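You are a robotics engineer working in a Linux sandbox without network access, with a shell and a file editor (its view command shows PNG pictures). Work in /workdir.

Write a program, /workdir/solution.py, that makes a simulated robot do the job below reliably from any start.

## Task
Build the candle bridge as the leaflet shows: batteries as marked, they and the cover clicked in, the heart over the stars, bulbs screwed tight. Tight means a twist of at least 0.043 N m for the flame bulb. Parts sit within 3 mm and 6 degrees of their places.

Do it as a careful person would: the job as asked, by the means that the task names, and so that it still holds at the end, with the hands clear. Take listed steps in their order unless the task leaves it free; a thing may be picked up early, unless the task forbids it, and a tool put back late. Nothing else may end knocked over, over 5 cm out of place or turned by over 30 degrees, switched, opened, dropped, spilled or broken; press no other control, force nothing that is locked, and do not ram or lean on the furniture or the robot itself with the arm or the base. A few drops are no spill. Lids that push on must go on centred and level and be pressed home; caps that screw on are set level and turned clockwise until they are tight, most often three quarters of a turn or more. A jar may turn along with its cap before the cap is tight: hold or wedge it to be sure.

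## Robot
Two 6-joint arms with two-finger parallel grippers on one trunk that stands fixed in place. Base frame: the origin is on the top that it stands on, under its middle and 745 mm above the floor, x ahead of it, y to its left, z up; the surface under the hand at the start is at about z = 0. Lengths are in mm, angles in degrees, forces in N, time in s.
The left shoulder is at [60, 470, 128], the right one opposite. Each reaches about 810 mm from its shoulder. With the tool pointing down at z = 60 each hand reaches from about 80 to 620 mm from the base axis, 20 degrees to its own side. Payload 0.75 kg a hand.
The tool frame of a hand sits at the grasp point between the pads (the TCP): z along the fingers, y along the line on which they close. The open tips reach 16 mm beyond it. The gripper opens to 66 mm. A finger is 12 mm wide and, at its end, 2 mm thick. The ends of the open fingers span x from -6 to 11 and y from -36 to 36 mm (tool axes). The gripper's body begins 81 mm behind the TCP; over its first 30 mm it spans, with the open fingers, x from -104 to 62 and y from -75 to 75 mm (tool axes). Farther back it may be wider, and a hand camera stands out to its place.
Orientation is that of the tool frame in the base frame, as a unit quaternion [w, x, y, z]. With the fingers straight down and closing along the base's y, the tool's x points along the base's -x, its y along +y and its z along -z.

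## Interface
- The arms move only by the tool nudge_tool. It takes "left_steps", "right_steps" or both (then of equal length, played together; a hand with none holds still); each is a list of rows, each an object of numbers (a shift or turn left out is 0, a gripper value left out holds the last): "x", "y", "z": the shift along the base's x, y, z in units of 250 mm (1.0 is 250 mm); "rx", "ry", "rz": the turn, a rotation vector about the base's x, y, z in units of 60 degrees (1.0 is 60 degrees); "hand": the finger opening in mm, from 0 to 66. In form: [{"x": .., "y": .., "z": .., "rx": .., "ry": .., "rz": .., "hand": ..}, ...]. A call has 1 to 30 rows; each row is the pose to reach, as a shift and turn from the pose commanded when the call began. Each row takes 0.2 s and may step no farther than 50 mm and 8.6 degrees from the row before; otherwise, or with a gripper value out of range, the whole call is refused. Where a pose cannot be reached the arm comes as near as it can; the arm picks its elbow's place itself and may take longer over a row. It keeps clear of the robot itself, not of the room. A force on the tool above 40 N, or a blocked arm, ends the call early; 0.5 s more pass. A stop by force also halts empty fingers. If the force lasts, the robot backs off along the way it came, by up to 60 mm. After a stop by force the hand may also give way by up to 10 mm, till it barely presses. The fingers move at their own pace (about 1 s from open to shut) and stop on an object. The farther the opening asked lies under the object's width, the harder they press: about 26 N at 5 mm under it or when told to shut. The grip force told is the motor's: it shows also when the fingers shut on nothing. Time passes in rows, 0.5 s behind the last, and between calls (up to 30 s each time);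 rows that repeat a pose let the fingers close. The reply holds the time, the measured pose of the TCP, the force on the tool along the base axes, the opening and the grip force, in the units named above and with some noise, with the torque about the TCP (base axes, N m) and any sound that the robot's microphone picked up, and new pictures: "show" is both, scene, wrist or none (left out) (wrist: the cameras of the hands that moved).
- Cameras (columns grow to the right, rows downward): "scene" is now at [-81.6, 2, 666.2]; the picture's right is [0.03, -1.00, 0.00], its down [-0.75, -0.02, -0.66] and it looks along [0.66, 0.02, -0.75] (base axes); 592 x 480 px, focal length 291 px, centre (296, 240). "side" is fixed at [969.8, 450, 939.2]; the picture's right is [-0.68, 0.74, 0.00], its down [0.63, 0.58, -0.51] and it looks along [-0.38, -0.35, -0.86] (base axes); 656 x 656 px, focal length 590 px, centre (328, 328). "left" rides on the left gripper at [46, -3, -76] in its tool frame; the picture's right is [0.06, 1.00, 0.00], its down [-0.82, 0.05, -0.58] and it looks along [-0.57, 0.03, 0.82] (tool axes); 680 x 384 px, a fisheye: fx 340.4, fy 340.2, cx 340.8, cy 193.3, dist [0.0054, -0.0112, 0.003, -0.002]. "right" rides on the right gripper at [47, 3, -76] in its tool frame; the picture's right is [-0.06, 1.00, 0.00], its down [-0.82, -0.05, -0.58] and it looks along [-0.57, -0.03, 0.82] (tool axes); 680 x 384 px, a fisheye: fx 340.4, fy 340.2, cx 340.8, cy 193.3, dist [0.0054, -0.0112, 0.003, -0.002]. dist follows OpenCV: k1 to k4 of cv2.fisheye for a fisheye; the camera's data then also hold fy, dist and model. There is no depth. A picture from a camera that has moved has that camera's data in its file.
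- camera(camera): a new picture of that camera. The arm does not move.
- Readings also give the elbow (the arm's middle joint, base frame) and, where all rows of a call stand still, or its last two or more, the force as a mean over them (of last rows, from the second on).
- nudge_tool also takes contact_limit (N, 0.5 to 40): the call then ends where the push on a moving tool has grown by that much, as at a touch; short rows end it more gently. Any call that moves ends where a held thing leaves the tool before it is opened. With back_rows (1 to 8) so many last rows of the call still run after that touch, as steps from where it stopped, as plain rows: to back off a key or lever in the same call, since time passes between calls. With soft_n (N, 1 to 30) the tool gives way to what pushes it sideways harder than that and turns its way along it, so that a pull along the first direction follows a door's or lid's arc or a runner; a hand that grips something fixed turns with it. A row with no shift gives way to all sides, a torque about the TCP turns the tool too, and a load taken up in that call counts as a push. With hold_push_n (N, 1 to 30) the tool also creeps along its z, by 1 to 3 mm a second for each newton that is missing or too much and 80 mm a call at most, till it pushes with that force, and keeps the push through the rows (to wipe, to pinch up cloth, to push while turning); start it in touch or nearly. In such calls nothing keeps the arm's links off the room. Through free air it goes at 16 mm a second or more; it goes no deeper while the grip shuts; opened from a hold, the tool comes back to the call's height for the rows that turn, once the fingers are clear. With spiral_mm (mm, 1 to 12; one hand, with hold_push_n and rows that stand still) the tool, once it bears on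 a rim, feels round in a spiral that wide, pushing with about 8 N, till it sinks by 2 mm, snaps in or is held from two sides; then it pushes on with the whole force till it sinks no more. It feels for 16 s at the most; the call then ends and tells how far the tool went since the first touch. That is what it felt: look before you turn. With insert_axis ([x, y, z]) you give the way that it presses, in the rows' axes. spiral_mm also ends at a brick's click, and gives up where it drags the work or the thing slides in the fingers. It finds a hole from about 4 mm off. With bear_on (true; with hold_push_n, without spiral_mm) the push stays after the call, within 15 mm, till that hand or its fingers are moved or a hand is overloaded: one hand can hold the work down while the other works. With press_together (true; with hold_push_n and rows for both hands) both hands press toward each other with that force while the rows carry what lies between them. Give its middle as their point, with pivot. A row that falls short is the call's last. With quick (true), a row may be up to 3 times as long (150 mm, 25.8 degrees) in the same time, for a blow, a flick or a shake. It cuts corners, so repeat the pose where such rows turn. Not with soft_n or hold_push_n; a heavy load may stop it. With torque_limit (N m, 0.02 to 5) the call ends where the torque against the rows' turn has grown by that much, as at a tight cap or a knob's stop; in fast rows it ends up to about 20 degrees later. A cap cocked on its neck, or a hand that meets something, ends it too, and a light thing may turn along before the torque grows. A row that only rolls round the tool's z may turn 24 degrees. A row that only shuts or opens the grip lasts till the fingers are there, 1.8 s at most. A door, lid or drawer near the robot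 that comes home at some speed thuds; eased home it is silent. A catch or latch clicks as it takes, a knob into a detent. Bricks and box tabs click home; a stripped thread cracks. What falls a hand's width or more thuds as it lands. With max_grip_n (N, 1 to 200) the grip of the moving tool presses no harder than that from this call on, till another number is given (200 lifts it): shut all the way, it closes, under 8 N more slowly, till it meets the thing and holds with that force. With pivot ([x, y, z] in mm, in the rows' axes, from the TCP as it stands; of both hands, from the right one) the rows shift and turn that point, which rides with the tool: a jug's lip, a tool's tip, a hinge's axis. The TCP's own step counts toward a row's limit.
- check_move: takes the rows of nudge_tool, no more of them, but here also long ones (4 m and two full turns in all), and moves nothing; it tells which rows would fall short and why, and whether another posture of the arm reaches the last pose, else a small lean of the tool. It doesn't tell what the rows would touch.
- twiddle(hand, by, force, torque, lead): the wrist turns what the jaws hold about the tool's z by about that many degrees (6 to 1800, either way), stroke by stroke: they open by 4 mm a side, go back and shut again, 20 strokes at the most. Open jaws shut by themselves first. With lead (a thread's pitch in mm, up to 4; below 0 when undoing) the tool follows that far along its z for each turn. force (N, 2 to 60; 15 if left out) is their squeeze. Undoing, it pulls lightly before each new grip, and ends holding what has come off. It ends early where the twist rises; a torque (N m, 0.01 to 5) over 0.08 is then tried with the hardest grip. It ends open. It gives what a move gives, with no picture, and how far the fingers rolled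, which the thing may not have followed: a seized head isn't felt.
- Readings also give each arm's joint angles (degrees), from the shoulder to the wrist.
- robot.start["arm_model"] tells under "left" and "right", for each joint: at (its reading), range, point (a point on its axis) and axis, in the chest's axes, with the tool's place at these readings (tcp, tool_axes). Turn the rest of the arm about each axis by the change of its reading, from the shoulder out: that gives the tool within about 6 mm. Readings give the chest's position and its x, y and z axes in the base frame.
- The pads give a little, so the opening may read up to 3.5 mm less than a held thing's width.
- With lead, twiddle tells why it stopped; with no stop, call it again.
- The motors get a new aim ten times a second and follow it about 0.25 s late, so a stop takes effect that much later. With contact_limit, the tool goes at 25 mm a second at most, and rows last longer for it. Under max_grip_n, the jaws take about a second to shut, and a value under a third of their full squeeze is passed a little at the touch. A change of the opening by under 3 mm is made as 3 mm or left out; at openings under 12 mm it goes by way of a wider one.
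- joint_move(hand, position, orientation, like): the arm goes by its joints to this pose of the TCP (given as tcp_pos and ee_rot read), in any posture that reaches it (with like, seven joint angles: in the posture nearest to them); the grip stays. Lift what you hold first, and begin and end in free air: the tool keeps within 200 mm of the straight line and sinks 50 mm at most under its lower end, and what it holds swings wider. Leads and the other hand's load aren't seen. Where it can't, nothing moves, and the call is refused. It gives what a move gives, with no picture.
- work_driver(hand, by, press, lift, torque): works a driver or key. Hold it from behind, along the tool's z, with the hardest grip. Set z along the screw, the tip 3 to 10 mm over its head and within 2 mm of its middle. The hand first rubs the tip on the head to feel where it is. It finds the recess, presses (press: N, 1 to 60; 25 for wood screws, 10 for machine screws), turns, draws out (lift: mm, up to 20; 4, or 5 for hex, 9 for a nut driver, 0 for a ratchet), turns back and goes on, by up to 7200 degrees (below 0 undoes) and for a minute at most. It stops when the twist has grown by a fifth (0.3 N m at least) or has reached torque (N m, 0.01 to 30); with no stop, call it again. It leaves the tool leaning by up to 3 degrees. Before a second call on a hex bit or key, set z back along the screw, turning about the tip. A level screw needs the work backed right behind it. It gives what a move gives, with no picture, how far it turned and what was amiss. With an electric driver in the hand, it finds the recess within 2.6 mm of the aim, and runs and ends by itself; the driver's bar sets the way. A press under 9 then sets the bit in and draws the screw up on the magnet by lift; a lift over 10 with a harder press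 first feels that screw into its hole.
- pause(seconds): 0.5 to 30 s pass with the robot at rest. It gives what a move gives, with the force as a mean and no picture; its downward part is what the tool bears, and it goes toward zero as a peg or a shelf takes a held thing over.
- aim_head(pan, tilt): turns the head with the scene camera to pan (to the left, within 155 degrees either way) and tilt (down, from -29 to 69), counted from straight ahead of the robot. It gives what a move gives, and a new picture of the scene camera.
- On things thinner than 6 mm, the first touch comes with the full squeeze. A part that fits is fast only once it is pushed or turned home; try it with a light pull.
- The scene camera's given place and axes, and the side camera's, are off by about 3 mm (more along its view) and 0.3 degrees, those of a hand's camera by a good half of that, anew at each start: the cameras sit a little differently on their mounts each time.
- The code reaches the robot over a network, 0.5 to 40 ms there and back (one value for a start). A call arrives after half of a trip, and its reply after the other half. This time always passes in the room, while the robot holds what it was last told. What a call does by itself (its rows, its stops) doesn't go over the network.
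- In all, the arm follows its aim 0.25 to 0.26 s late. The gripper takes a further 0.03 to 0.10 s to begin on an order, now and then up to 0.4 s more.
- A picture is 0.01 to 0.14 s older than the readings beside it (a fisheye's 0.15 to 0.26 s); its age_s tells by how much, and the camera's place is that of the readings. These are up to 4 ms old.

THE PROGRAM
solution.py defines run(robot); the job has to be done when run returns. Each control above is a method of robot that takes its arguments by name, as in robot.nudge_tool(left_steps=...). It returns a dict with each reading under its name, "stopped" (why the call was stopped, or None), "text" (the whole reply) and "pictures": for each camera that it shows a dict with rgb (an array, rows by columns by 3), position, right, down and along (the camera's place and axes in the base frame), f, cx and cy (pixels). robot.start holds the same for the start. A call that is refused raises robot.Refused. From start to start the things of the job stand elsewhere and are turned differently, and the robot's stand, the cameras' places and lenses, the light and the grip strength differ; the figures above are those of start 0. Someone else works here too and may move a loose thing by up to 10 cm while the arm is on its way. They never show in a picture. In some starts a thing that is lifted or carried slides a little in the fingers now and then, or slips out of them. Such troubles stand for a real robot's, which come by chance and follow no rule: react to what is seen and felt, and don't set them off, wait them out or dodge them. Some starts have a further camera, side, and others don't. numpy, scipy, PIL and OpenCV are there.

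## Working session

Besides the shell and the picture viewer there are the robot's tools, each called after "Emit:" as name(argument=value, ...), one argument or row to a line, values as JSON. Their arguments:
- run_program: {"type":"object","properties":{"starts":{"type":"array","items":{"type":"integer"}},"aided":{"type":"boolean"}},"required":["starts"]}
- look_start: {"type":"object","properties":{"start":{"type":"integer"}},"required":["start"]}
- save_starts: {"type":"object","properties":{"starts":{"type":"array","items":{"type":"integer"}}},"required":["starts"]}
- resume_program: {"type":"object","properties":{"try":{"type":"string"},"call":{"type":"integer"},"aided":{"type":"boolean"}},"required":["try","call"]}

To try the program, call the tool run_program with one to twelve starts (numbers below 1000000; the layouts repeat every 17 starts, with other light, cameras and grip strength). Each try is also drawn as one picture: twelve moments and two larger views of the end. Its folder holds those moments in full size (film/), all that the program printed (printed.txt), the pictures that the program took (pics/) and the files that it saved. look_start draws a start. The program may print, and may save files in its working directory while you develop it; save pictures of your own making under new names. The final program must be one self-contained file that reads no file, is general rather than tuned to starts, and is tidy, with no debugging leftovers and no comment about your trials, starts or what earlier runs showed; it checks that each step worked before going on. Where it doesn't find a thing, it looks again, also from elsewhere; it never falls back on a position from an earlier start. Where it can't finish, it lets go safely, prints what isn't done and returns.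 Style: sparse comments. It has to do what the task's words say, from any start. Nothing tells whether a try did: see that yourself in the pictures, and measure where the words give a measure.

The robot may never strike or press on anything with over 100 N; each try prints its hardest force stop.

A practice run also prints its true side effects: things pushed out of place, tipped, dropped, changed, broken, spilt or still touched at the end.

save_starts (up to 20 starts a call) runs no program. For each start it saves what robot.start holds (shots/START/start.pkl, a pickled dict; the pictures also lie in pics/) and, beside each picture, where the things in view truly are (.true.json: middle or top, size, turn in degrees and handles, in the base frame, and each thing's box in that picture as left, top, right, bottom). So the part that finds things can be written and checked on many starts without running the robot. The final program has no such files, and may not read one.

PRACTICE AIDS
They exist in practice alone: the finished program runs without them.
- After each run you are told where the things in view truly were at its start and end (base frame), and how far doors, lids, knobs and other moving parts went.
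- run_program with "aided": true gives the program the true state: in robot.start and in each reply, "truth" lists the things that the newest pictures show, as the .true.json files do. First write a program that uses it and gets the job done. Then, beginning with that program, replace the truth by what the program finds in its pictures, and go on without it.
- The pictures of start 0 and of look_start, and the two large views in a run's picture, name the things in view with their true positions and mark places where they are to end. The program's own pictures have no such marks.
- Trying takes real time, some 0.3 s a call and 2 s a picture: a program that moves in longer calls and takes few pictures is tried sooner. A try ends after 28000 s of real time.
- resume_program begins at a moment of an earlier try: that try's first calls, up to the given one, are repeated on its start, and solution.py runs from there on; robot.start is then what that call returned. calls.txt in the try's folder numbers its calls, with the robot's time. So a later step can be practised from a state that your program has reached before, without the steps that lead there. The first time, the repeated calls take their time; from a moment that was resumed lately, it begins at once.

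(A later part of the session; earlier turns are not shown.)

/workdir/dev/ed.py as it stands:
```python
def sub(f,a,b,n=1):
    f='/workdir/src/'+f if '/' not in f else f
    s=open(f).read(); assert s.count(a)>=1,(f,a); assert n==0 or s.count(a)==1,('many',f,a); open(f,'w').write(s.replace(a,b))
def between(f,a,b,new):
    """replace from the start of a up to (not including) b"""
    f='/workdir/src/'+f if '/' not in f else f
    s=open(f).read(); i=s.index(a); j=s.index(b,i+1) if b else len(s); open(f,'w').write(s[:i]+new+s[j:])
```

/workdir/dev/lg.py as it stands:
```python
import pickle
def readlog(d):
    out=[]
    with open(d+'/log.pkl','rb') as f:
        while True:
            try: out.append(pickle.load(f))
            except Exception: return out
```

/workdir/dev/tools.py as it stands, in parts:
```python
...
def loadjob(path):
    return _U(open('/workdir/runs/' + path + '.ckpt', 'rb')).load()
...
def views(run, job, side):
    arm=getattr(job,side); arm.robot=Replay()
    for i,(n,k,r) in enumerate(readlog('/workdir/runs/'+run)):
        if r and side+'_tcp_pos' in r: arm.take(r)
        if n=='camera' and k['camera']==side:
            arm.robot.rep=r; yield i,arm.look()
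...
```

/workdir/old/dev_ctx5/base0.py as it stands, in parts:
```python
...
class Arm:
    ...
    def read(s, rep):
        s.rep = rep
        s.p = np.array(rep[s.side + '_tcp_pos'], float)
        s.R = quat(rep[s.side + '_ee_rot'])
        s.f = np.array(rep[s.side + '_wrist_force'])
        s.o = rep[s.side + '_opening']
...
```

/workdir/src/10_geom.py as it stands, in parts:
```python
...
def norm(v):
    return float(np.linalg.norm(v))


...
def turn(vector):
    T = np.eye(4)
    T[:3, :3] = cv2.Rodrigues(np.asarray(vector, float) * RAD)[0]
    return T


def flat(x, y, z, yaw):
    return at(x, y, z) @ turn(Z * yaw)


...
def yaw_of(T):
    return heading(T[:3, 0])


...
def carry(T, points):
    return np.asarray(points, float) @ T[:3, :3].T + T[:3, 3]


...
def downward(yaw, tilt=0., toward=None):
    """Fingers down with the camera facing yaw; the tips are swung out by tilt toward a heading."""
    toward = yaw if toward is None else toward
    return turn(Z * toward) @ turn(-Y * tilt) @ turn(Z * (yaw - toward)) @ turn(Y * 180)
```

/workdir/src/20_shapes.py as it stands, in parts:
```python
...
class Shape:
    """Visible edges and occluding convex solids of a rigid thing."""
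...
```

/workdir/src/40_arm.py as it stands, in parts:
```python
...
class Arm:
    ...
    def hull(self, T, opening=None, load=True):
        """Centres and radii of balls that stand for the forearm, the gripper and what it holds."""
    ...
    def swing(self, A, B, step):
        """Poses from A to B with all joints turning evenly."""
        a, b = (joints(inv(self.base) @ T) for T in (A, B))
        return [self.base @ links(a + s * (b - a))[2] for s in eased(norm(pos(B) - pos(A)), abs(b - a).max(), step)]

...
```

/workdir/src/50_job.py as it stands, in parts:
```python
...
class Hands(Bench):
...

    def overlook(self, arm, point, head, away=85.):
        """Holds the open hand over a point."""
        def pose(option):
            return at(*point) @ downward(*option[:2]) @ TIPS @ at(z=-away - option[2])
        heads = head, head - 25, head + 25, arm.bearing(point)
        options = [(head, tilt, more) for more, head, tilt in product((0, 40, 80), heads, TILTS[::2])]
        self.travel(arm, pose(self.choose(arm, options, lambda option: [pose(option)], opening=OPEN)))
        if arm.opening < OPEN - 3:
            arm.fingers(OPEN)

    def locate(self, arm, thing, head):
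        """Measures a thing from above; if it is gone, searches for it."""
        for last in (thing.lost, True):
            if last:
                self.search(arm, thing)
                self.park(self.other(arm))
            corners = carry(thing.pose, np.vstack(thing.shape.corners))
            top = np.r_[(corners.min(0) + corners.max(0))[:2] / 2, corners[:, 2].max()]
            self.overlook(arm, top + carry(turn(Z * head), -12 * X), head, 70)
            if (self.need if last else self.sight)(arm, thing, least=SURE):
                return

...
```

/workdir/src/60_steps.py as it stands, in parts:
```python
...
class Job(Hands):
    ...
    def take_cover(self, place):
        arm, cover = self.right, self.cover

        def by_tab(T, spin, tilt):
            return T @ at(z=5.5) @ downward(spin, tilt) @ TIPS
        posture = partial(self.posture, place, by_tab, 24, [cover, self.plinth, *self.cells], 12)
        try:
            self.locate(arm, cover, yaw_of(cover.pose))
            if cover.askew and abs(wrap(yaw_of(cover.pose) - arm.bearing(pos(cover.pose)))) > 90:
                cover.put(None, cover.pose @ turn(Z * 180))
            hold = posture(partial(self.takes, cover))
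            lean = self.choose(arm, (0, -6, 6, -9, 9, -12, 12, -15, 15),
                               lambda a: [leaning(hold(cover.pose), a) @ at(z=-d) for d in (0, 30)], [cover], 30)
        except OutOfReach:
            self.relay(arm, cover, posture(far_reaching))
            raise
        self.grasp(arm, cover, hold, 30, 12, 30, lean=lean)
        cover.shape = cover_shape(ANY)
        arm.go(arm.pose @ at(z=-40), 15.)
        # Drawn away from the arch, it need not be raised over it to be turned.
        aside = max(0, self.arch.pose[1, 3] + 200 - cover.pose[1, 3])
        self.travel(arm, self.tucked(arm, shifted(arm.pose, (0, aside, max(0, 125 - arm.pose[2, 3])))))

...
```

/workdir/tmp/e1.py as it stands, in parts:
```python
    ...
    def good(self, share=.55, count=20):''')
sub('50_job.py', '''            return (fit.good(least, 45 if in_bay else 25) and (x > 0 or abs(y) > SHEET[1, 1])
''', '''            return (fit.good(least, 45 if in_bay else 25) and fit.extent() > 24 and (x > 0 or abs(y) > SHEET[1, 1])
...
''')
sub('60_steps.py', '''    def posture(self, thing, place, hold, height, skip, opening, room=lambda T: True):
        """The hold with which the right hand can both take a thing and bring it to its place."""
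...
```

View /workdir/tmp/a.png

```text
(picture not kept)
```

```bash
cd /workdir; cat > tmp/c82.py <<'E'
import sys; sys.path.insert(0,'dev')
exec(open('dev/tools.py').read())
job=loadjob('039_start82/battery_3')
arm=job.right
P={}
for i,v in views('039_start82',job,'right'):
    if i in (247,249): P[i]=arm.pose
    if i>250: break
true0=flat(482,-353,22.5,177)
for s,T in enumerate(arm.swing(P[247],P[249],6)):
    for nm,A in (('model',job.arch.pose),('true',true0)):
        top=carry(A,(0,0,104+70.3))
        pts,r=arm.hull(T,66); g=Shape().add(job.arch.shape,A).gap(pts)-r
        print(s,nm,'post top in tool',carry(inv(T),top),'gap %.1f'%g.min(),end=' | ')
    print()
A=at(463,-336,100)@turn(Z*176)@turn(X*13)@at(z=-78.5)
for sg in (13,-13):
    A=at(463,-336,100)@turn(Z*176)@turn(X*sg)@at(z=-78.5)
    top=carry(A,(0,0,174.3)); print(sg,top,carry(inv(P[249]),top))
E
python3 tmp/c82.py; grep -h "choose take_cover" runs/03[1-9]*/notes.txt | awk '{print $NF}' | sort | uniq -c; for d in runs/03[1-9]*; do awk '/STEP cover/{f=1} f&&/choose overlook<locate/{print $0; exit}' $d/notes.txt; done | awk '{print $(NF-2),$(NF-1),$NF}' | sed 's/.*\] //' | awk '{print $(NF-2),$(NF-1)}' | sort | uniq -c | sort -rn | head -20
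```

```text
0 model post top in tool [-58.47  76.31 -81.77] gap 5.1 | 0 true post top in tool [-56.51  80.43 -82.3 ] gap 8.4 | 
1 model post top in tool [-56.74  79.17 -83.61] gap 6.5 | 1 true post top in tool [-54.76  83.3  -84.07] gap 8.3 | 
2 model post top in tool [-54.06  83.36 -86.14] gap 7.2 | 2 true post top in tool [-52.07  87.49 -86.49] gap 7.7 | 
3 model post top in tool [-50.65  88.41 -88.92] gap 6.9 | 3 true post top in tool [-48.63  92.54 -89.13] gap 9.5 | 
4 model post top in tool [-46.75  93.85 -91.58] gap 9.8 | 4 true post top in tool [-44.72  97.98 -91.63] gap 13.2 | 
5 model post top in tool [-42.68  99.22 -93.83] gap 13.5 | 5 true post top in tool [-40.65 103.35 -93.73] gap 17.9 | 
6 model post top in tool [-38.83 104.1  -95.56] gap 18.7 | 6 true post top in tool [-36.81 108.22 -95.32] gap 23.1 | 
7 model post top in tool [-35.59 108.07 -96.72] gap 22.9 | 7 true post top in tool [-33.58 112.19 -96.37] gap 27.0 | 
8 model post top in tool [-33.37 110.74 -97.38] gap 24.9 | 8 true post top in tool [-31.36 114.86 -96.95] gap 28.5 | 
9 model post top in tool [-32.55 111.72 -97.6 ] gap 25.4 | 9 true post top in tool [-30.54 115.83 -97.14] gap 29.1 | 
13 [ 464.5  -314.5   193.34] [-49.26  77.76 -97.79]
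-13 [ 461.5  -357.5   193.34] [-49.95 120.06 -89.52]
      4 -12
      1 -15
      1 -6
      4 -9
      4 0
      2 6
     30 16. 0.
     11 0. 40.
      8 0. 0.
      2 [26. 0.
      2 [-178. 16.
      2 [-178. 0.
      1 [180. 0.
      1 [178. 16.
      1 [-180. 16.
```

```bash
cd /workdir; cat >> tmp/c82.py <<'E'
print('post 4')
for s,T in enumerate(arm.swing(P[247],P[249],6)):
    print(s,carry(inv(T),carry(true0,(-60,0,69+70.3))))
A=at(463,-336,100)@turn(Z*176)@turn(X*13)@at(z=-78.5)
print('tipped',carry(inv(P[249]),carry(A,(-60,0,139.3))))
E
python3 tmp/c82.py | tail -12; cat dev/mock.py
```

```text
post 4
0 [ 10.84  80.03 -65.32]
1 [ 12.46  82.46 -66.56]
2 [ 14.93  86.04 -68.2 ]
3 [ 18.07  90.39 -69.87]
4 [ 21.63  95.13 -71.27]
5 [ 25.31  99.86 -72.24]
6 [ 28.76 104.19 -72.74]
7 [ 31.64 107.76 -72.88]
8 [ 33.61 110.17 -72.83]
9 [ 34.33 111.06 -72.78]
tipped [ 15.34  81.91 -72.59]
"""Kinematic dry run: perfect arms, fits that return their prior.  mock.py layouts [-v] [-p dx]"""
import sys; sys.path.insert(0,'/workdir/dev')
import tools; from tools import *
G=vars(tools); np.set_printoptions(precision=0)
L=pickle.load(open('/workdir/tmp/layouts.pkl','rb')); START=pickle.load(open('/workdir/shots/0/start.pkl','rb'))
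V='-v' in sys.argv; DX=float(sys.argv[sys.argv.index('-p')+1]) if '-p' in sys.argv else 0
SEED=int(sys.argv[sys.argv.index('-s')+1]) if '-s' in sys.argv else 0
def who(k=2,n=2):
    f=sys._getframe(k); o=[]
    while f and len(o)<n:
        if f.f_code.co_name not in('<lambda>','fit','<listcomp>','<genexpr>'): o.append(f.f_code.co_name)
        f=f.f_back
    return '<'.join(o)
class Robot:
    start=START
    class Refused(Exception): pass
    def camera(s,camera): return {'pictures':START['pictures']}
    def aim_head(s,**k): return {'pictures':START['pictures']}
S={}
def note(*a): S['notes'].append(' '.join(map(str,a)))
def finit(s,view,shape,pose,slack,camera=True,search=True):
    s.view,s.shape,s.prior,s.slack=view,shape,pose,slack; s.doubt=view.doubt if camera else np.zeros((6,0)); s.k=s.doubt.shape[1]
    s.basis=np.c_[-lever(pos(pose)-pos(view.pose))@s.doubt,slack]; s.z=np.zeros(s.basis.shape[1]); s.information=np.eye(len(s.z))
    s.seen=len(s._edges(s.z)[0]); s.matched=int(.8*s.seen); s.share=s.weakest=.8; s.camera,s.pose=view.pose,pose
    w=who(2,2)
    if 'check_thread' in w and S.pop('shift',0): s.pose=up(pose,7); S['turn']=0; note('OUT')
    if V or s.seen<25: note('seen',w,s.seen)
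Fit.__init__=finit
G['contrast']=lambda v,m,T,a,b:(note('hidden',who()) if min(v.clear(carry(inv(v.pose)@T,p)).mean() for p in(a,b))<.9 else None,1.)[1]
def put(a,T): a.q=a.joints_for(T); a.command=T
def follow(a,poses):
    job=S['job']; S['rows']+=len(poses)+5
    if not all(a.reaches(T,-5) for T in poses): note('UNREACH',who(2,3),max(a.stretch(T) for T in poses).__round__(),a.joints_for(poses[-1]))
    w=who(2,3)
    if w.startswith('travel'):
        c=job.clearance(a,poses)
        if a.held and a.held.kind in('cover','arch','battery'): note(a.held.kind+' z',max(T[2,3] for T in poses).round(),'c',c.min().round())
        if V or c.min()<3 or 'face' in w and c[-1]<25: note('clear',w,'%.0f end %.0f'%(c.min(),c[-1]),*(['stretch %.0f'%a.stretch(poses[-1]),a.joints_for(poses[-1])] if V else []))
    put(a,poses[-1]); return True
def fingers(a,o,**k):
    if o==0:
        f=sys._getframe(1).f_locals; o=f.get('width',19.4)-1
    a.opening=o
def bear(a,T,force,rows=3):
    if force>=8: a.snapped=True
    return True
def roll(a,x):
    a.q=a.q+np.r_[0,0,0,0,0,x]; S['rows']+=5+abs(x)/8
    if abs(a.q[5])>174: note('ROLL LIMIT',a.q[5].round())
    if a.opening<21:
        S['turn']+=x
        if '-o' in sys.argv and not S.get('out'): S['out']=1; S['shift']=1
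Arm.follow=follow; Arm.settle=lambda a,T,*x,**k:put(a,T); Arm.fingers=fingers; Arm.bear=bear; Arm.roll=roll; Arm.rest=lambda a:None
Arm.find_fingertips=lambda a:None; Arm.twist=property(lambda a:.14 if S['turn']>1080 else .035)
def spot(j,kind,shape,view=None):
    old=[t for t in j.things if t.kind==kind]
    return old[0].pose if old else shifted(S['L'][{'plinth':'P','left tray':'L','right tray':'R','leaflet':'F'}[kind]],(DX*(kind=='plinth'),0,0))
Hands.spot=spot
def search(j,arm,t):
    t.put(None,flat(*pos(t.pose)[:2],0,rng.uniform(0,360))@RESTS.get('fallen '+t.kind,RESTS.get(t.kind))); t.askew=True; note('found',pos(t.pose))
Hands.search=search
_choose=Bench.choose
def choose(j,arm,*a,**k):
    r=_choose(j,arm,*a,**k); w=who(2,1)
    if w not in('overlook','peer'): note(w[:6],list(r.keywords.values()) if isinstance(r,partial) else (pos(r) if np.ndim(r)==2 else r))
    return r
Bench.choose=choose
_stroke=Job.stroke
def stroke(j,arm,length,free):
    if free>=THREAD-181: note(arm.side,'stroke',round(length),'tilt',round(180-lean_of(arm.pose)))
    return _stroke(j,arm,length,free)
Job.stroke=stroke
for n in map(int,sys.argv[1].split(',')):
    rng=np.random.default_rng(n+100*SEED); S.update(L=L[n],rows=0,notes=[],turn=0); job=S['job']=Job(Robot()); print('=== layout',n); t0=time.time(); line_=''
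    for a in job.arms: a.errors[:6]=rng.normal(size=6)*[1,.6,.8,2,1.5,1.5]; a.covariance*=.01
    for name,step in job.steps():
        S['notes']=[]; S['turn']=0; S['out']=0
        if '-f' in sys.argv and name.split()[0] in('battery','sleeve','bulb'):
            kind,i=name.split(); t=job.cells[int(i)-1] if kind=='battery' else job.parts[kind][int(i)-1]
            while True:
                p=pos(t.pose)+(pos(job.plinth.pose)-pos(t.pose))*rng.uniform(0,1)+rng.normal(size=3)*30
                T=flat(*p[:2],job.ground(t,p),rng.uniform(0,360))@RESTS[kind if kind=='battery' else 'fallen '+kind]
                pts=carry(T,np.vstack(t.shape.corners))
                if job.obstacles(job.left,[t],pts,50).gap(pts).min()>0 and p[0]>340: break
            t.put(None,T); t.askew=True; note('FELL',p[:2])
        if '-q' in sys.argv and name.startswith(('tight','last')): continue
        ok=job.attempt(name,step,3)
        if not ok and '-f' in sys.argv:
            note('FAILED'); ok=True; t.put(job.arch,at(POSTS[int(i)-1],0,STEPS[int(i)-1]+(3 if kind=='sleeve' else 64))) if kind!='battery' else t.put(job.plinth,at(z=21)); job.left.held=None
        if V: print(name,':','\n    '.join(S['notes']))
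        elif S['notes']: line_+=' | '+name.replace('tightening bulb','screw').replace('battery','cell')+': '+'; '.join(S['notes']).replace('dress ','')
        if not ok: line_+=' FAILED '+name; break
    job.finish(); print(line_,'| %.0f s, cpu %.0f'%(S['rows']*.2,time.time()-t0))
```

```bash
cd /workdir; grep -h "choose fit_cover\|choose take_cover" runs/0[23]*/notes.txt | awk '{print $NF}' | sort | uniq -c; for d in runs/0[23]*; do [ -f $d/notes.txt ] && awk '/STEP heart/{f=1} f&&/fit<sight<locate/{print $0; exit}' $d/notes.txt; done | sed 's/.*moved//; s/cam.*//' | tr -d '[]' | awk '{n++; x+=$1*$1; y+=$2*$2; my+=$2; w+=$6*$6; if($2>Y)Y=$2; if($2<Z)Z=$2} END{print n, sqrt(x/n), sqrt(y/n), my/n, Y, Z, sqrt(w/n)}'; grep -h "missed the cover" runs/0[23]*/notes.txt | wc -l; for d in runs/0[23]*; do [ -f $d/notes.txt ] && awk '/STEP cover/{f=1} f&&/choose (fit|take)_cover/{l=$NF} f&&/fingers 0/{print l,$0; exit}' $d/notes.txt; done | awk '{print $1,$NF}' | sort -n | awk '{a[$1]=a[$1]" "$2} END{for(k in a)print k,a[k]}'
```

```text
     55 -12
      6 -15
      7 -6
     24 -9
     12 0
      3 10
      3 12
      1 16
      5 6
      3 8
      5 9
50 4.09968 3.34078 1.212 7. -11. 1.2025
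11
-9  0.0 10.9 11.0 11.0 11.1 11.3 11.3 11.8 11.8 11.8 11.8 11.9 11.9 11.9 12.0 12.0 12.0 12.0 12.0 12.2 12.4 12.4
-6  11.2 11.4
-12  11.0 11.4 11.9 11.9 12.0 12.1 12.2 12.2 12.2 12.2 12.2 12.2 12.2 12.2 12.2 12.3 12.3 12.3 12.3 12.3 12.3 12.4 12.4 12.5 12.5 12.5 12.5 12.5 12.5 12.5 12.5 12.5 12.5 12.5 12.5 12.5 12.5 12.5 12.5 12.5 12.6 12.6 12.6 12.6 12.6 12.6 12.6 12.6 12.7 12.7 12.7 12.7 12.8 12.9
-15  13.0 13.3
```

```bash
cd /workdir; python3 - <<'E'
import sys; sys.path.insert(0,'dev')
from ed import sub
sub('50_job.py','''    def overlook(self, arm, point, head, away=85.):
        """Holds the open hand over a point."""
        def pose(option):
            return at(*point) @ downward(*option[:2]) @ TIPS @ at(z=-away - option[2])''','''    def overlook(self, arm, point, head, away=85., lean=0.):
        """Holds the open hand over a point."""
        def pose(option):
            return at(*point) @ downward(*option[:2]) @ turn(X * lean) @ TIPS @ at(z=-away - option[2])''')
sub('50_job.py','def locate(self, arm, thing, head):','def locate(self, arm, thing, head, lean=0.):')
sub('50_job.py','-12 * X), head, 70)','-12 * X), head, 70, lean)')
sub('60_steps.py','''        try:
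            self.locate(arm, cover, yaw_of(cover.pose))
''','''        # The arch stands close beside the cover; the hand leans away from it.
        self.locate(arm, self.arch, yaw_of(self.arch.pose))
        side = np.sign(carry(inv(cover.pose), pos(self.arch.pose))[1])
        try:
            self.locate(arm, cover, yaw_of(cover.pose), -14 * side)
''')
E
sed -i "s|        if not ok: line_+=' FAILED '+name; break|        if not ok: line_+=' FAILED '+name; break\n        if name==os.environ.get('UNTIL'): break|" dev/mock.py
(UNTIL=cover python3 dev/mock.py 0,1,2,3,4,5,6,7,8 -v > tmp/m1.txt 2>&1 &  UNTIL=cover python3 dev/mock.py 9,10,11,12,13,14,15,16 -v > tmp/m2.txt 2>&1; wait); cat tmp/m1.txt tmp/m2.txt | awk '/=== layout/{print; f=0} /^cover/{f=1} f' | grep -v "seen\|face\|bring" | cut -c1-90 | head -150
```

```text
=== layout 0
cover : clear travel<overlook<locate 21 end 69 stretch 565 [  15.   18.   54.    3.  109. 
    clear travel<overlook<locate 33 end 33 stretch 529 [  32.   30.   70.   -9.   88. -146
    postur [0, 8]
    take_c -12
    clear travel<grasp<take_cover 20 end 20 stretch 523 [  29.   34.   72.   -4.   87. -15
    cover z 125.0 c 27.0
    clear travel<take_cover<fit_cover 27 end 51 stretch 594 [  39.   48.   35.   -2.  112.
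    cover z 125.0 c 15.0
 | 184 s, cpu 5
=== layout 1
cover : clear travel<overlook<locate 20 end 69 stretch 580 [  17.   24.   45.   -1.  111. 
    clear travel<overlook<locate 33 end 33 stretch 542 [  33.   33.   64.  -13.   89. -150
    postur [0, 14]
    take_c -12
    clear travel<grasp<take_cover 19 end 19 stretch 559 [  29.   43.   57.   -5.   97. -15
    cover z 125.0 c 29.0
    clear travel<take_cover<fit_cover 29 end 51 stretch 594 [  38.   49.   34.   -3.  115.
    cover z 125.0 c 17.0
 | 156 s, cpu 5
=== layout 2
cover : clear travel<overlook<locate 20 end 69 stretch 570 [  18.   20.   51.    1.  107. 
    clear travel<overlook<locate 33 end 33 stretch 537 [  33.   32.   66.  -11.   87. -145
    postur [0, 10]
    take_c -12
    clear travel<grasp<take_cover 20 end 20 stretch 538 [  30.   38.   66.   -4.   89. -15
    cover z 125.0 c 27.0
    clear travel<take_cover<fit_cover 27 end 51 stretch 594 [  40.   48.   34.   -2.  111.
    cover z 125.0 c 13.0
 | 164 s, cpu 5
=== layout 3
cover : clear travel<overlook<locate 22 end 69 stretch 570 [  19.   21.   52.   -7.  108. 
    clear travel<overlook<locate 33 end 33 stretch 533 [  35.   32.   69.  -19.   88. -147
    postur [0, 8]
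    take_c -12
    clear travel<grasp<take_cover 20 end 20 stretch 528 [  32.   36.   71.  -13.   86. -15
    cover z 125.0 c 26.0
    clear travel<take_cover<fit_cover 26 end 51 stretch 594 [  42.   49.   35.  -11.  110.
    cover z 125.0 c 15.0
 | 165 s, cpu 5
=== layout 4
cover : clear travel<overlook<locate 21 end 69 stretch 573 [  16.   22.   50.   -0.  109. 
    clear travel<overlook<locate 33 end 33 stretch 531 [  32.   31.   70.  -13.   87. -152
    postur [0, 10]
    take_c -12
    clear travel<grasp<take_cover 20 end 20 stretch 534 [  29.   37.   69.   -7.   89. -15
    cover z 125.0 c 27.0
    clear travel<take_cover<fit_cover 27 end 51 stretch 594 [  39.   49.   36.   -5.  112.
    cover z 125.0 c 13.0
 | 168 s, cpu 5
=== layout 5
cover : clear travel<overlook<locate 22 end 69 stretch 575 [  16.   23.   48.   -3.  109. 
    clear travel<overlook<locate 33 end 33 stretch 535 [  33.   32.   67.  -15.   87. -148
    postur [0, 8]
    take_c -12
    clear travel<grasp<take_cover 20 end 20 stretch 531 [  30.   37.   69.  -11.   86. -15
    cover z 125.0 c 26.0
    clear travel<take_cover<fit_cover 26 end 51 stretch 594 [  40.   49.   34.   -9.  110.
    cover z 125.0 c 15.0
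 | 156 s, cpu 5
=== layout 6
cover : clear travel<overlook<locate 19 end 69 stretch 577 [  18.   22.   47.   -1.  110. 
    clear travel<overlook<locate 33 end 33 stretch 549 [  33.   34.   61.  -13.   91. -143
    postur [0, 16]
    take_c -12
    clear travel<grasp<take_cover 17 end 17 stretch 569 [  28.   46.   51.   -4.  101. -15
    cover z 125.0 c 27.0
    clear travel<take_cover<fit_cover 27 end 52 stretch 594 [  38.   48.   34.   -0.  116.
    cover z 125.0 c 18.0
 | 158 s, cpu 5
=== layout 7
cover : clear travel<overlook<locate 21 end 69 stretch 559 [  17.   16.   57.    1.  106. 
    clear travel<overlook<locate 33 end 33 stretch 525 [  33.   29.   71.  -10.   86. -145
    postur [0, 10]
    take_c -12
    clear travel<grasp<take_cover 20 end 20 stretch 526 [  30.   35.   71.   -4.   87. -15
    cover z 125.0 c 26.0
    clear travel<take_cover<fit_cover 26 end 51 stretch 594 [  40.   48.   35.   -2.  112.
    cover z 125.0 c 13.0
 | 177 s, cpu 6
=== layout 8
cover : clear travel<overlook<locate 20 end 69 stretch 573 [  19.   21.   49.   -3.  108. 
    clear travel<overlook<locate 33 end 33 stretch 546 [  34.   34.   62.  -14.   89. -144
    postur [0, 10]
    take_c -12
    clear travel<grasp<take_cover 20 end 20 stretch 546 [  31.   39.   62.   -8.   90. -14
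    cover z 125.0 c 26.0
    clear travel<take_cover<fit_cover 26 end 51 stretch 594 [  40.   48.   34.   -5.  111.
    cover z 125.0 c 14.0
 | 185 s, cpu 5
=== layout 9
cover : clear travel<overlook<locate 20 end 69 stretch 559 [  19.   16.   57.    2.  110. 
    clear travel<overlook<locate 33 end 33 stretch 532 [  34.   31.   69.   -9.   92. -144
    postur [0, 14]
    take_c -12
    clear travel<grasp<take_cover 19 end 19 stretch 543 [  30.   40.   64.   -1.   97. -15
    cover z 125.0 c 28.0
    clear travel<take_cover<fit_cover 28 end 51 stretch 594 [  39.   49.   35.    2.  118.
    cover z 125.0 c 17.0
 | 202 s, cpu 7
=== layout 10
cover : clear travel<overlook<locate 22 end 69 stretch 568 [  16.   19.   52.    1.  109. 
    clear travel<overlook<locate 33 end 33 stretch 530 [  32.   30.   69.  -11.   88. -146
    postur [0, 8]
    take_c -12
    clear travel<grasp<take_cover 20 end 20 stretch 525 [  29.   35.   71.   -6.   87. -15
    cover z 125.0 c 26.0
    clear travel<take_cover<fit_cover 26 end 51 stretch 594 [  39.   48.   34.   -4.  112.
    cover z 125.0 c 15.0
 | 154 s, cpu 5
=== layout 11
cover : clear travel<overlook<locate 21 end 69 stretch 564 [  17.   18.   54.    4.  105. 
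    clear travel<overlook<locate 33 end 33 stretch 530 [  33.   31.   69.   -8.   85. -145
    postur [0, 12]
    take_c -12
    clear travel<grasp<take_cover 18 end 18 stretch 537 [  29.   38.   66.   -1.   89. -15
    cover z 125.0 c 28.0
    clear travel<take_cover<fit_cover 28 end 51 stretch 594 [  39.   49.   34.    2.  111.
    cover z 125.0 c 14.0
 | 215 s, cpu 8
=== layout 12
cover : clear travel<overlook<locate 20 end 69 stretch 575 [  18.   23.   48.   -2.  110. 
    clear travel<overlook<locate 33 end 33 stretch 548 [  34.   36.   62.  -13.   91. -145
    postur [0, 14]
    take_c -12
    clear travel<grasp<take_cover 19 end 19 stretch 562 [  29.   45.   55.   -5.   98. -15
    cover z 125.0 c 29.0
    clear travel<take_cover<fit_cover 29 end 51 stretch 594 [  39.   50.   34.   -2.  115.
    cover z 125.0 c 17.0
 | 187 s, cpu 6
=== layout 13
cover : clear travel<overlook<locate 22 end 69 stretch 573 [ 16.  22.  50.  -1. 104.   1.]
    clear travel<overlook<locate 23 end 33 stretch 555 [  32.   37.   59.  -13.   91. -147
    postur [0, 10]
    take_c -12
    clear travel<grasp<take_cover 20 end 20 stretch 556 [  28.   43.   58.   -7.   93. -15
    cover z 125.0 c 27.0
    clear travel<take_cover<fit_cover 27 end 51 stretch 594 [  38.   49.   35.   -5.  112.
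    cover z 125.0 c 13.0
 | 158 s, cpu 5
=== layout 14
cover : clear travel<overlook<locate 21 end 69 stretch 571 [  15.   20.   50.    2.  105. 
    clear travel<overlook<locate 33 end 33 stretch 541 [  31.   33.   65.  -10.   85. -144
    postur [0, 10]
    take_c -12
    clear travel<grasp<take_cover 20 end 20 stretch 541 [  27.   38.   65.   -4.   87. -14
    cover z 125.0 c 27.0
    clear travel<take_cover<fit_cover 27 end 51 stretch 594 [  38.   48.   34.   -1.  108.
    cover z 125.0 c 14.0
 | 154 s, cpu 5
```

```bash
cd /workdir; python3 - <<'E'
import glob,re,collections,numpy as np
D=collections.defaultdict(list)
for f in sorted(glob.glob('runs/0[23][0-9]_*/notes.txt')):
    if int(f.split('/')[1][:3])<26: continue
    step=''
    for l in open(f):
        if l.startswith('STEP'): step=l[5:].strip()
        m=re.match(r'(\d+) (\S+) miss \[([^\]]*)\] (\w) \[([^\]]*)\] F \[([^\]]*)\]',l)
        if m and (m[2].startswith('travel') or '<go<' in '<'+m[2]):
            v=np.array(m[3].split(),float); D[m[2]].append((np.linalg.norm(v),f.split('/')[1],m[1],step,m[3],m[6]))
for k,v in sorted(D.items()):
    n=np.array([x[0] for x in v]); big=sorted([x for x in v if x[0]>9],reverse=True)
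    print(k,len(v),'p50 %.1f p99 %.1f max %.1f'%(np.median(n),np.percentile(n,99),n.max()),len(big))
    for b in big[:3]: print('      ',b[1:])
E
```

```text
glide<go<align 385 p50 2.0 p99 27.1 max 32.3 13
       ('032_start4', '461', 'cover', ' 7.   8.2 30.5', ' 9.4 17.1 15.9')
       ('032_start4', '473', 'cover', '10.   8.9 29.4', ' 9.7 17.3 26.5')
       ('032_start4', '539', 'cover', ' -6.3 -30.6   7.4', ' 4.8  9.7 13.5')
glide<go<carry_plinth 215 p50 3.5 p99 202.5 max 210.5 10
       ('028_start0', '47', 'plinth', '208.   22.2 -23.6', ' 6.2 -3.8 -4.5')
       ('028_start9', '36', 'plinth', '209.    0.1 -14.1', '-4.9  3.5 -7.5')
       ('028_start0', '54', 'plinth', '199.8  27.7 -18.9', '-14.    8.6  -6.7')
glide<go<dress 826 p50 1.3 p99 3.5 max 4.3 0
glide<go<fit_arch 195 p50 1.4 p99 3.2 max 3.3 0
glide<go<fit_cell 695 p50 1.6 p99 6.2 max 69.1 3
       ('032_start9', '333', 'battery 3', '-18.8 -66.5  -2.2', ' 4.2  7.6 10.7')
       ('032_start9', '307', 'battery 3', ' -3.6 -12.9   2.5', '-3.9 -9.4  3.4')
       ('031_start47', '176', 'battery 3', ' -0.8  -1.4 -10.7', '-7.6 -2.7 -4.1')
glide<go<fit_cover 154 p50 1.5 p99 4.0 max 4.4 0
glide<go<grasp 1617 p50 1.5 p99 4.7 max 37.2 3
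       ('031_start47', '77', 'battery 1', '18.6 -0.6 32.2', ' 5.7  1.7 28. ')
       ('033_start13', '941', 'bulb 1', ' 4.8 -0.2 10. ', '-12.6  16.4   2.6')
       ('033_start1', '934', 'bulb 5', ' 3.4 -0.2  9.9', '-1.3  2.4 21. ')
glide<go<leave_plinth 102 p50 1.1 p99 3.0 max 3.2 0
glide<go<make_room 66 p50 1.6 p99 2.7 max 2.8 0
glide<go<relay 73 p50 1.7 p99 3.3 max 3.4 0
glide<go<screw 214 p50 1.1 p99 3.9 max 4.1 0
glide<go<survey 384 p50 2.0 p99 4.2 max 5.0 0
glide<go<take_cell 218 p50 1.7 p99 4.1 max 6.8 0
glide<go<take_cover 14 p50 1.7 p99 4.2 max 4.5 0
glide<go<take_part 406 p50 1.4 p99 3.0 max 3.9 0
glide<go<tamp 74 p50 1.6 p99 7.2 max 11.2 1
       ('038_start69', '226', 'battery 3', ' 1.   2.9 10.8', ' 2.   4.5 10.2')
glide<go<thread_part 388 p50 1.3 p99 3.9 max 5.5 0
travel<bring<fit_arch 75 p50 1.8 p99 82.9 max 112.3 5
       ('032_start2', '333', 'arch', '-25.7 -41.  101.3', ' 7.5 12.2  6.4')
       ('032_start5', '348', 'arch', ' 2.5 -0.5 72.5', '13.7 22.   5.6')
       ('032_start1', '420', 'arch', ' -7.7 -13.   63.6', ' 4.5  6.9 -2.3')
travel<bring<fit_cover 78 p50 2.3 p99 139.6 max 207.8 7
       ('032_start13', '284', 'cover', '-46.3 -91.1 180.9', '0.7 1.  4. ')
       ('032_start6', '335', 'cover', '-16.8 -29.6 114.3', ' 0.7 -0.8  3.2')
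       ('032_start4', '243', 'cover', ' -8.2 -12.7 104.8', '-3.5 -7.6 -1.7')
travel<dress<drive 825 p50 1.7 p99 5.4 max 6.6 0
travel<face<face_heart 78 p50 2.1 p99 3.9 max 3.9 0
travel<face<look_over 9 p50 1.6 p99 2.8 max 2.9 0
travel<face<make_room 27 p50 2.3 p99 3.2 max 3.2 0
travel<face<observe 198 p50 1.4 p99 3.3 max 3.8 0
travel<face<read_plinth 84 p50 1.4 p99 3.5 max 3.8 0
travel<face<review 1082 p50 1.6 p99 4.1 max 6.2 0
travel<fit_arch<drive 7 p50 4.3 p99 5.2 max 5.3 0
travel<fit_cell<drive 161 p50 2.3 p99 37.9 max 49.5 9
       ('028_start2', '121', 'battery 3', ' -6.3   2.6 -49. ', ' 2.4  2.9 -0.2')
       ('028_start12', '142', 'battery 3', ' -5.7  -1.2 -40. ', ' 6.2 12.4 -0.2')
       ('028_start12', '148', 'battery 3', ' -5.1  -4.9 -35.6', ' 3.9  6.9 -1.1')
travel<fit_cell<drops 132 p50 1.8 p99 6.0 max 8.6 0
travel<fit_cover<drive 20 p50 1.6 p99 2.8 max 2.9 0
travel<fit_cover<drops 19 p50 1.4 p99 3.6 max 3.7 0
travel<grasp<carry_plinth 106 p50 2.0 p99 4.0 max 4.4 0
travel<grasp<draw_plinth 23 p50 2.1 p99 4.6 max 4.7 0
travel<grasp<dress 412 p50 1.7 p99 3.8 max 4.9 0
travel<grasp<fit_arch 92 p50 2.0 p99 6.0 max 7.2 0
travel<grasp<fit_cell 173 p50 1.7 p99 4.5 max 7.9 0
travel<grasp<fit_cover 95 p50 1.6 p99 4.4 max 5.0 0
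travel<grasp<relay 83 p50 1.6 p99 4.9 max 5.0 0
travel<grasp<take_cell 226 p50 1.7 p99 4.6 max 8.1 0
travel<grasp<take_cover 16 p50 1.3 p99 16.8 max 19.0 1
       ('039_start82', '248', 'cover', ' 3.5  4.4 18.1', '14.1  8.2 13.1')
travel<grasp<take_part 418 p50 1.8 p99 3.6 max 4.5 0
travel<make_room<drive 23 p50 1.8 p99 3.4 max 3.5 0
travel<make_room<drops 16 p50 1.7 p99 2.6 max 2.6 0
travel<observe<align 23 p50 1.7 p99 3.3 max 3.4 0
travel<overlook<locate 2171 p50 1.7 p99 5.7 max 15.9 9
       ('038_start73', '118', 'battery 3', ' 1.2 -1.  15.8', '-13.9  -5.9  -2.2')
       ('039_start86', '397', 'battery 3', ' 0.6 -1.2 15.4', '0.9 0.2 3.6')
       ('034_start52', '99', 'battery 3', ' 1.5 -0.8 14. ', '4.8 1.8 3.3')
travel<overlook<recognise 1585 p50 1.7 p99 4.0 max 65.5 1
       ('039_start82', '277', 'cover', '10.7  3.6 64.5', '4.6 1.7 1.1')
travel<overlook<screw 221 p50 1.2 p99 3.5 max 4.2 0
travel<overlook<search 325 p50 1.9 p99 6.6 max 7.3 0
travel<park<carry_plinth 12 p50 1.8 p99 2.9 max 2.9 0
travel<park<dress 60 p50 1.8 p99 3.0 max 3.3 0
travel<park<drive 1 p50 1.5 p99 1.5 max 1.5 0
travel<park<fit_arch 61 p50 2.0 p99 3.6 max 3.8 0
travel<park<locate 6 p50 1.9 p99 2.7 max 2.7 0
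travel<park<make_room 33 p50 1.5 p99 2.7 max 2.8 0
travel<park<read_plinth 84 p50 2.3 p99 3.3 max 3.5 0
travel<park<recognise 607 p50 1.9 p99 3.7 max 5.0 0
travel<park<relay 12 p50 1.8 p99 3.4 max 3.5 0
travel<park<review 21 p50 2.1 p99 3.5 max 3.8 0
travel<park<screw 82 p50 2.3 p99 3.7 max 3.9 0
travel<park<search 88 p50 1.9 p99 3.5 max 4.4 0
travel<park<set_back 197 p50 1.7 p99 3.4 max 4.2 0
travel<screw<drive 174 p50 1.3 p99 3.1 max 4.0 0
travel<screw<short 40 p50 2.0 p99 4.3 max 4.4 0
travel<set_back<finish 6 p50 20.0 p99 91.6 max 92.2 3
       ('032_start4', '567', 'cover', '16.7 -7.3 90.4', ' 3.7 -0.9 -2.2')
       ('032_start4', '576', 'cover', '14.3 -0.7 78. ', ' 1.2  1.2 -3.1')
       ('038_start65', '428', 'tightening bulb 2', ' 2.2  2.4 37.5', ' -8.1 -21.5  27.7')
travel<set_back<relay 67 p50 1.6 p99 3.6 max 3.6 0
travel<take_cover<fit_cover 14 p50 1.6 p99 3.9 max 4.0 0
travel<tamp<dress 2 p50 0.6 p99 0.7 max 0.7 0
travel<tamp<fit_cell 35 p50 1.2 p99 4.6 max 5.4 0
travel<thread_part<dress 753 p50 1.6 p99 5.1 max 6.4 0
```

```bash
cd /workdir; grep -B4 -A5 "^118 travel" runs/038_start73/notes.txt | cut -c1-190; echo; grep -B3 -A4 "^397 travel" runs/039_start86/notes.txt | cut -c1-190; echo; grep -B3 -A4 "^99 travel" runs/034_start52/notes.txt | cut -c1-190; echo; grep -B6 -A6 "^77 glide" runs/031_start47/notes.txt | cut -c1-190; grep -B6 -A6 "^176 glide" runs/031_start47/notes.txt | cut -c1-190
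```

```text
117 OFFSET battery [-0.1 -0.1  0.1  0.6 -0.  -0. ]
CHECKPOINT battery 2 call 117 t 211.7 cpu 36
STEP battery 3
117 choose overlook<locate [68.4 16.   0. ]
118 travel<overlook<locate miss [ 1.2 -1.  15.8] r [ 589.5 -207.2  130.1] F [-13.9  -5.9  -2.2] tq 0.03 open 29.0   
119 fingers 66.0 r [ 590.7 -206.9  130.4] F [-3.5 -1.3  0.8] tq -0.03 open 66.0   
120    fit 80 fit<sight<locate 68/68 wk 0.93 moved [ 0.6 -4.4  0.  -0.  -0.   0.1] cam [ 0.1  0.3 -1.8 -0.1  0.  -0. ]
120 CONTRAST take_cell<fit_cell 1.43
120 choose posture<take_cell {'spin': 0, 'tilt': 22}
121 travel<grasp<take_cell miss [-0.3 -0.4  0. ] r [ 596.7 -194.    63.2] F [-19.   -6.9  -1.5] tq -0.01 open 66.0   

CHECKPOINT battery 2 call 396 t 1171.2 cpu 481
STEP battery 3
396 choose overlook<locate [92.3 32.   0. ]
397 travel<overlook<locate miss [ 0.6 -1.2 15.4] r [ 595.8 -229.4  120.5] F [0.9 0.2 3.6] tq -0.01 open 27.3   
398 fingers 66.0 r [ 595.5 -229.5  118.6] F [4.3 1.2 3.8] tq -0.01 open 66.0   
399    fit 1030 fit<sight<locate 66/66 wk 0.82 moved [0.8 0.5 0.  0.  0.  1. ] cam [-0.2  0.3 -1.2 -0.3  0.  -0.1]
399 CONTRAST take_cell<fit_cell 1.35
399 choose posture<take_cell {'spin': 0, 'tilt': 30}

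CHECKPOINT battery 2 call 98 t 148.9 cpu 11
STEP battery 3
98 choose overlook<locate [92.1 32.   0. ]
99 travel<overlook<locate miss [ 1.5 -0.8 14. ] r [ 596.6 -239.2  119.2] F [4.8 1.8 3.3] tq -0.04 open 28.4   
100 fingers 66.0 r [ 595.9 -239.3  116.8] F [7.9 2.2 3.1] tq -0.04 open 65.3   
101    fit 29 fit<sight<locate 65/66 sc 0.33 moved [3.2 2.1 0.  0.  0.  0.2] cam [-0.3  0.2 -1.6 -0.3  0.1 -0.1]
101 CONTRAST take_cell<fit_cell 1.37
101 choose posture<take_cell {'spin': 0, 'tilt': 26}

66 CONTRAST fit_cell<drive 0.35
66 choose posture<fit_cell {'spin': 0, 'tilt': 0}
67 travel<grasp<fit_cell miss [-1.   0.3  0.6] r [372.1 -48.8  60. ] F [1.1 0.9 3.7] tq -0.01 open 66.0   
68    fit 27 fit<sight<need 62/68 sc 0.37 moved [-0.1  0.6 -0.   0.   0.  -0. ] cam [-0.3 -0.3  1.6 -0.2 -0.2  0. ]
69 fingers 42 r [368.9 -48.8  60.5] F [-3.7 -4.6  3.8] tq 0.00 open 42.2   
76 settle True [-0.4  0.6  1.4  0.1 -0.   0.2] r [372.6 -47.9  60.7] F [-8.8 -8.8  2.2] tq -0.08 open 42.0   
77 glide<go<grasp miss [18.6 -0.6 32.2] r [391.6 -49.1  60.5] F [ 5.7  1.7 28. ] tq 0.06 open 41.0   
83 settle False [22.  -0.9 34.2  3.4 -3.3 -1.3] r [394.9 -49.5  58.5] F [ 4.6 -4.3 31.6] tq 0.10 open 40.3   
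84 fingers 0 r [379.5 -49.4  43.9] F [ 1.9 -3.7 25.5] tq 0.02 open 0.0   
84 TROUBLE grasp<fit_cell<drive<<module> missed the battery
86 fingers 30.7 r [375.4 -51.4  24.6] F [ 0.3 -4.1 16.6] tq -0.04 open 30.5   
88 glide<withdraw<recover miss [ 0.7  0.7 -0.9] r [376.4 -51.6  47.3] F [ 1.3  1.8 -6.4] tq 0.01 open 31.0   
89 glide<withdraw<recover miss [ 0.6  0.5 -1. ] r [377.  -51.1  70.3] F [ 1.3  1.5 -6.2] tq -0.01 open 31.0   
164    fit 45 fit<sight<need 61/64 sc 0.33 moved [ 0.7  0.5 -0.   0.   0.  -0.2] cam [-0.1 -0.1  0.4 -0.   0.   0. ]
165 fingers 42 r [ 613.1 -192.3   62.5] F [-12.3  -3.4  -0.1] tq -0.02 open 41.5   
167 settle True [-0.8  0.4 -0.4 -0.3  0.   0.2] r [ 612.4 -190.7   61.3] F [-15.4  -5.3  -2.6] tq -0.04 open 41.5   
168 glide<go<grasp miss [0.1 1.3 2.7] r [ 613.1 -175.2   37. ] F [-19.6  -7.3   1.1] tq 0.02 open 41.5   
174 settle False [ 0.8  1.5  6.3  0.1 -0.5 -0.1] r [ 613.8 -173.2   37.1] F [-20.5  -7.8   2.9] tq 0.03 open 41.5   
175 fingers 0 r [ 613.3 -172.7   37.1] F [-4.6 -1.8  4.9] tq -0.02 open 23.5   
176 glide<go<fit_cell miss [ -0.8  -1.4 -10.7] r [ 612.5 -174.1   61.4] F [-7.6 -2.7 -4.1] tq 0.02 open 23.5 held [ 612.4 -171.7   41.3]  
177 travel<fit_cell<drive miss [-0.3 -0.2 -3.1] r [310.7  94.4 112.8] F [10.3 19.3 -0.2] tq -0.04 open 23.5 held [310.9  96.7  92.6]  
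178    fit 46 inspect<fit_cell<drive 34/38 sc 0.29 moved [-0.  -0.   0.   0.3  0.   0. ]
178    fit 47 fit<sight<need 66/66 sc 0.20 moved [ 0.6 -0.2 -0.  -0.  -0.  -0.1] cam [-0.1  0.   0.1  0.1  0.2 -0. ]
179 glide<go<fit_cell miss [ 0.1  0.6 -0. ] r [312.8 116.5  77.2] F [ -7.2 -15.4  -0.8] tq -0.01 open 23.5 held [312.8 118.9  57.1]  
180    fit 48 inspect<fit_cell<drive 38/39 sc 0.24 moved [ 0.   0.1 -0.1  0.1  0.   0.2]
180    fit 49 fit<sight<need 71/73 sc 0.30 moved [-0.2  0.2  0.   0.  -0.   0. ] cam [ 0.2 -0.  -0.4  0.   0.1 -0. ]
```

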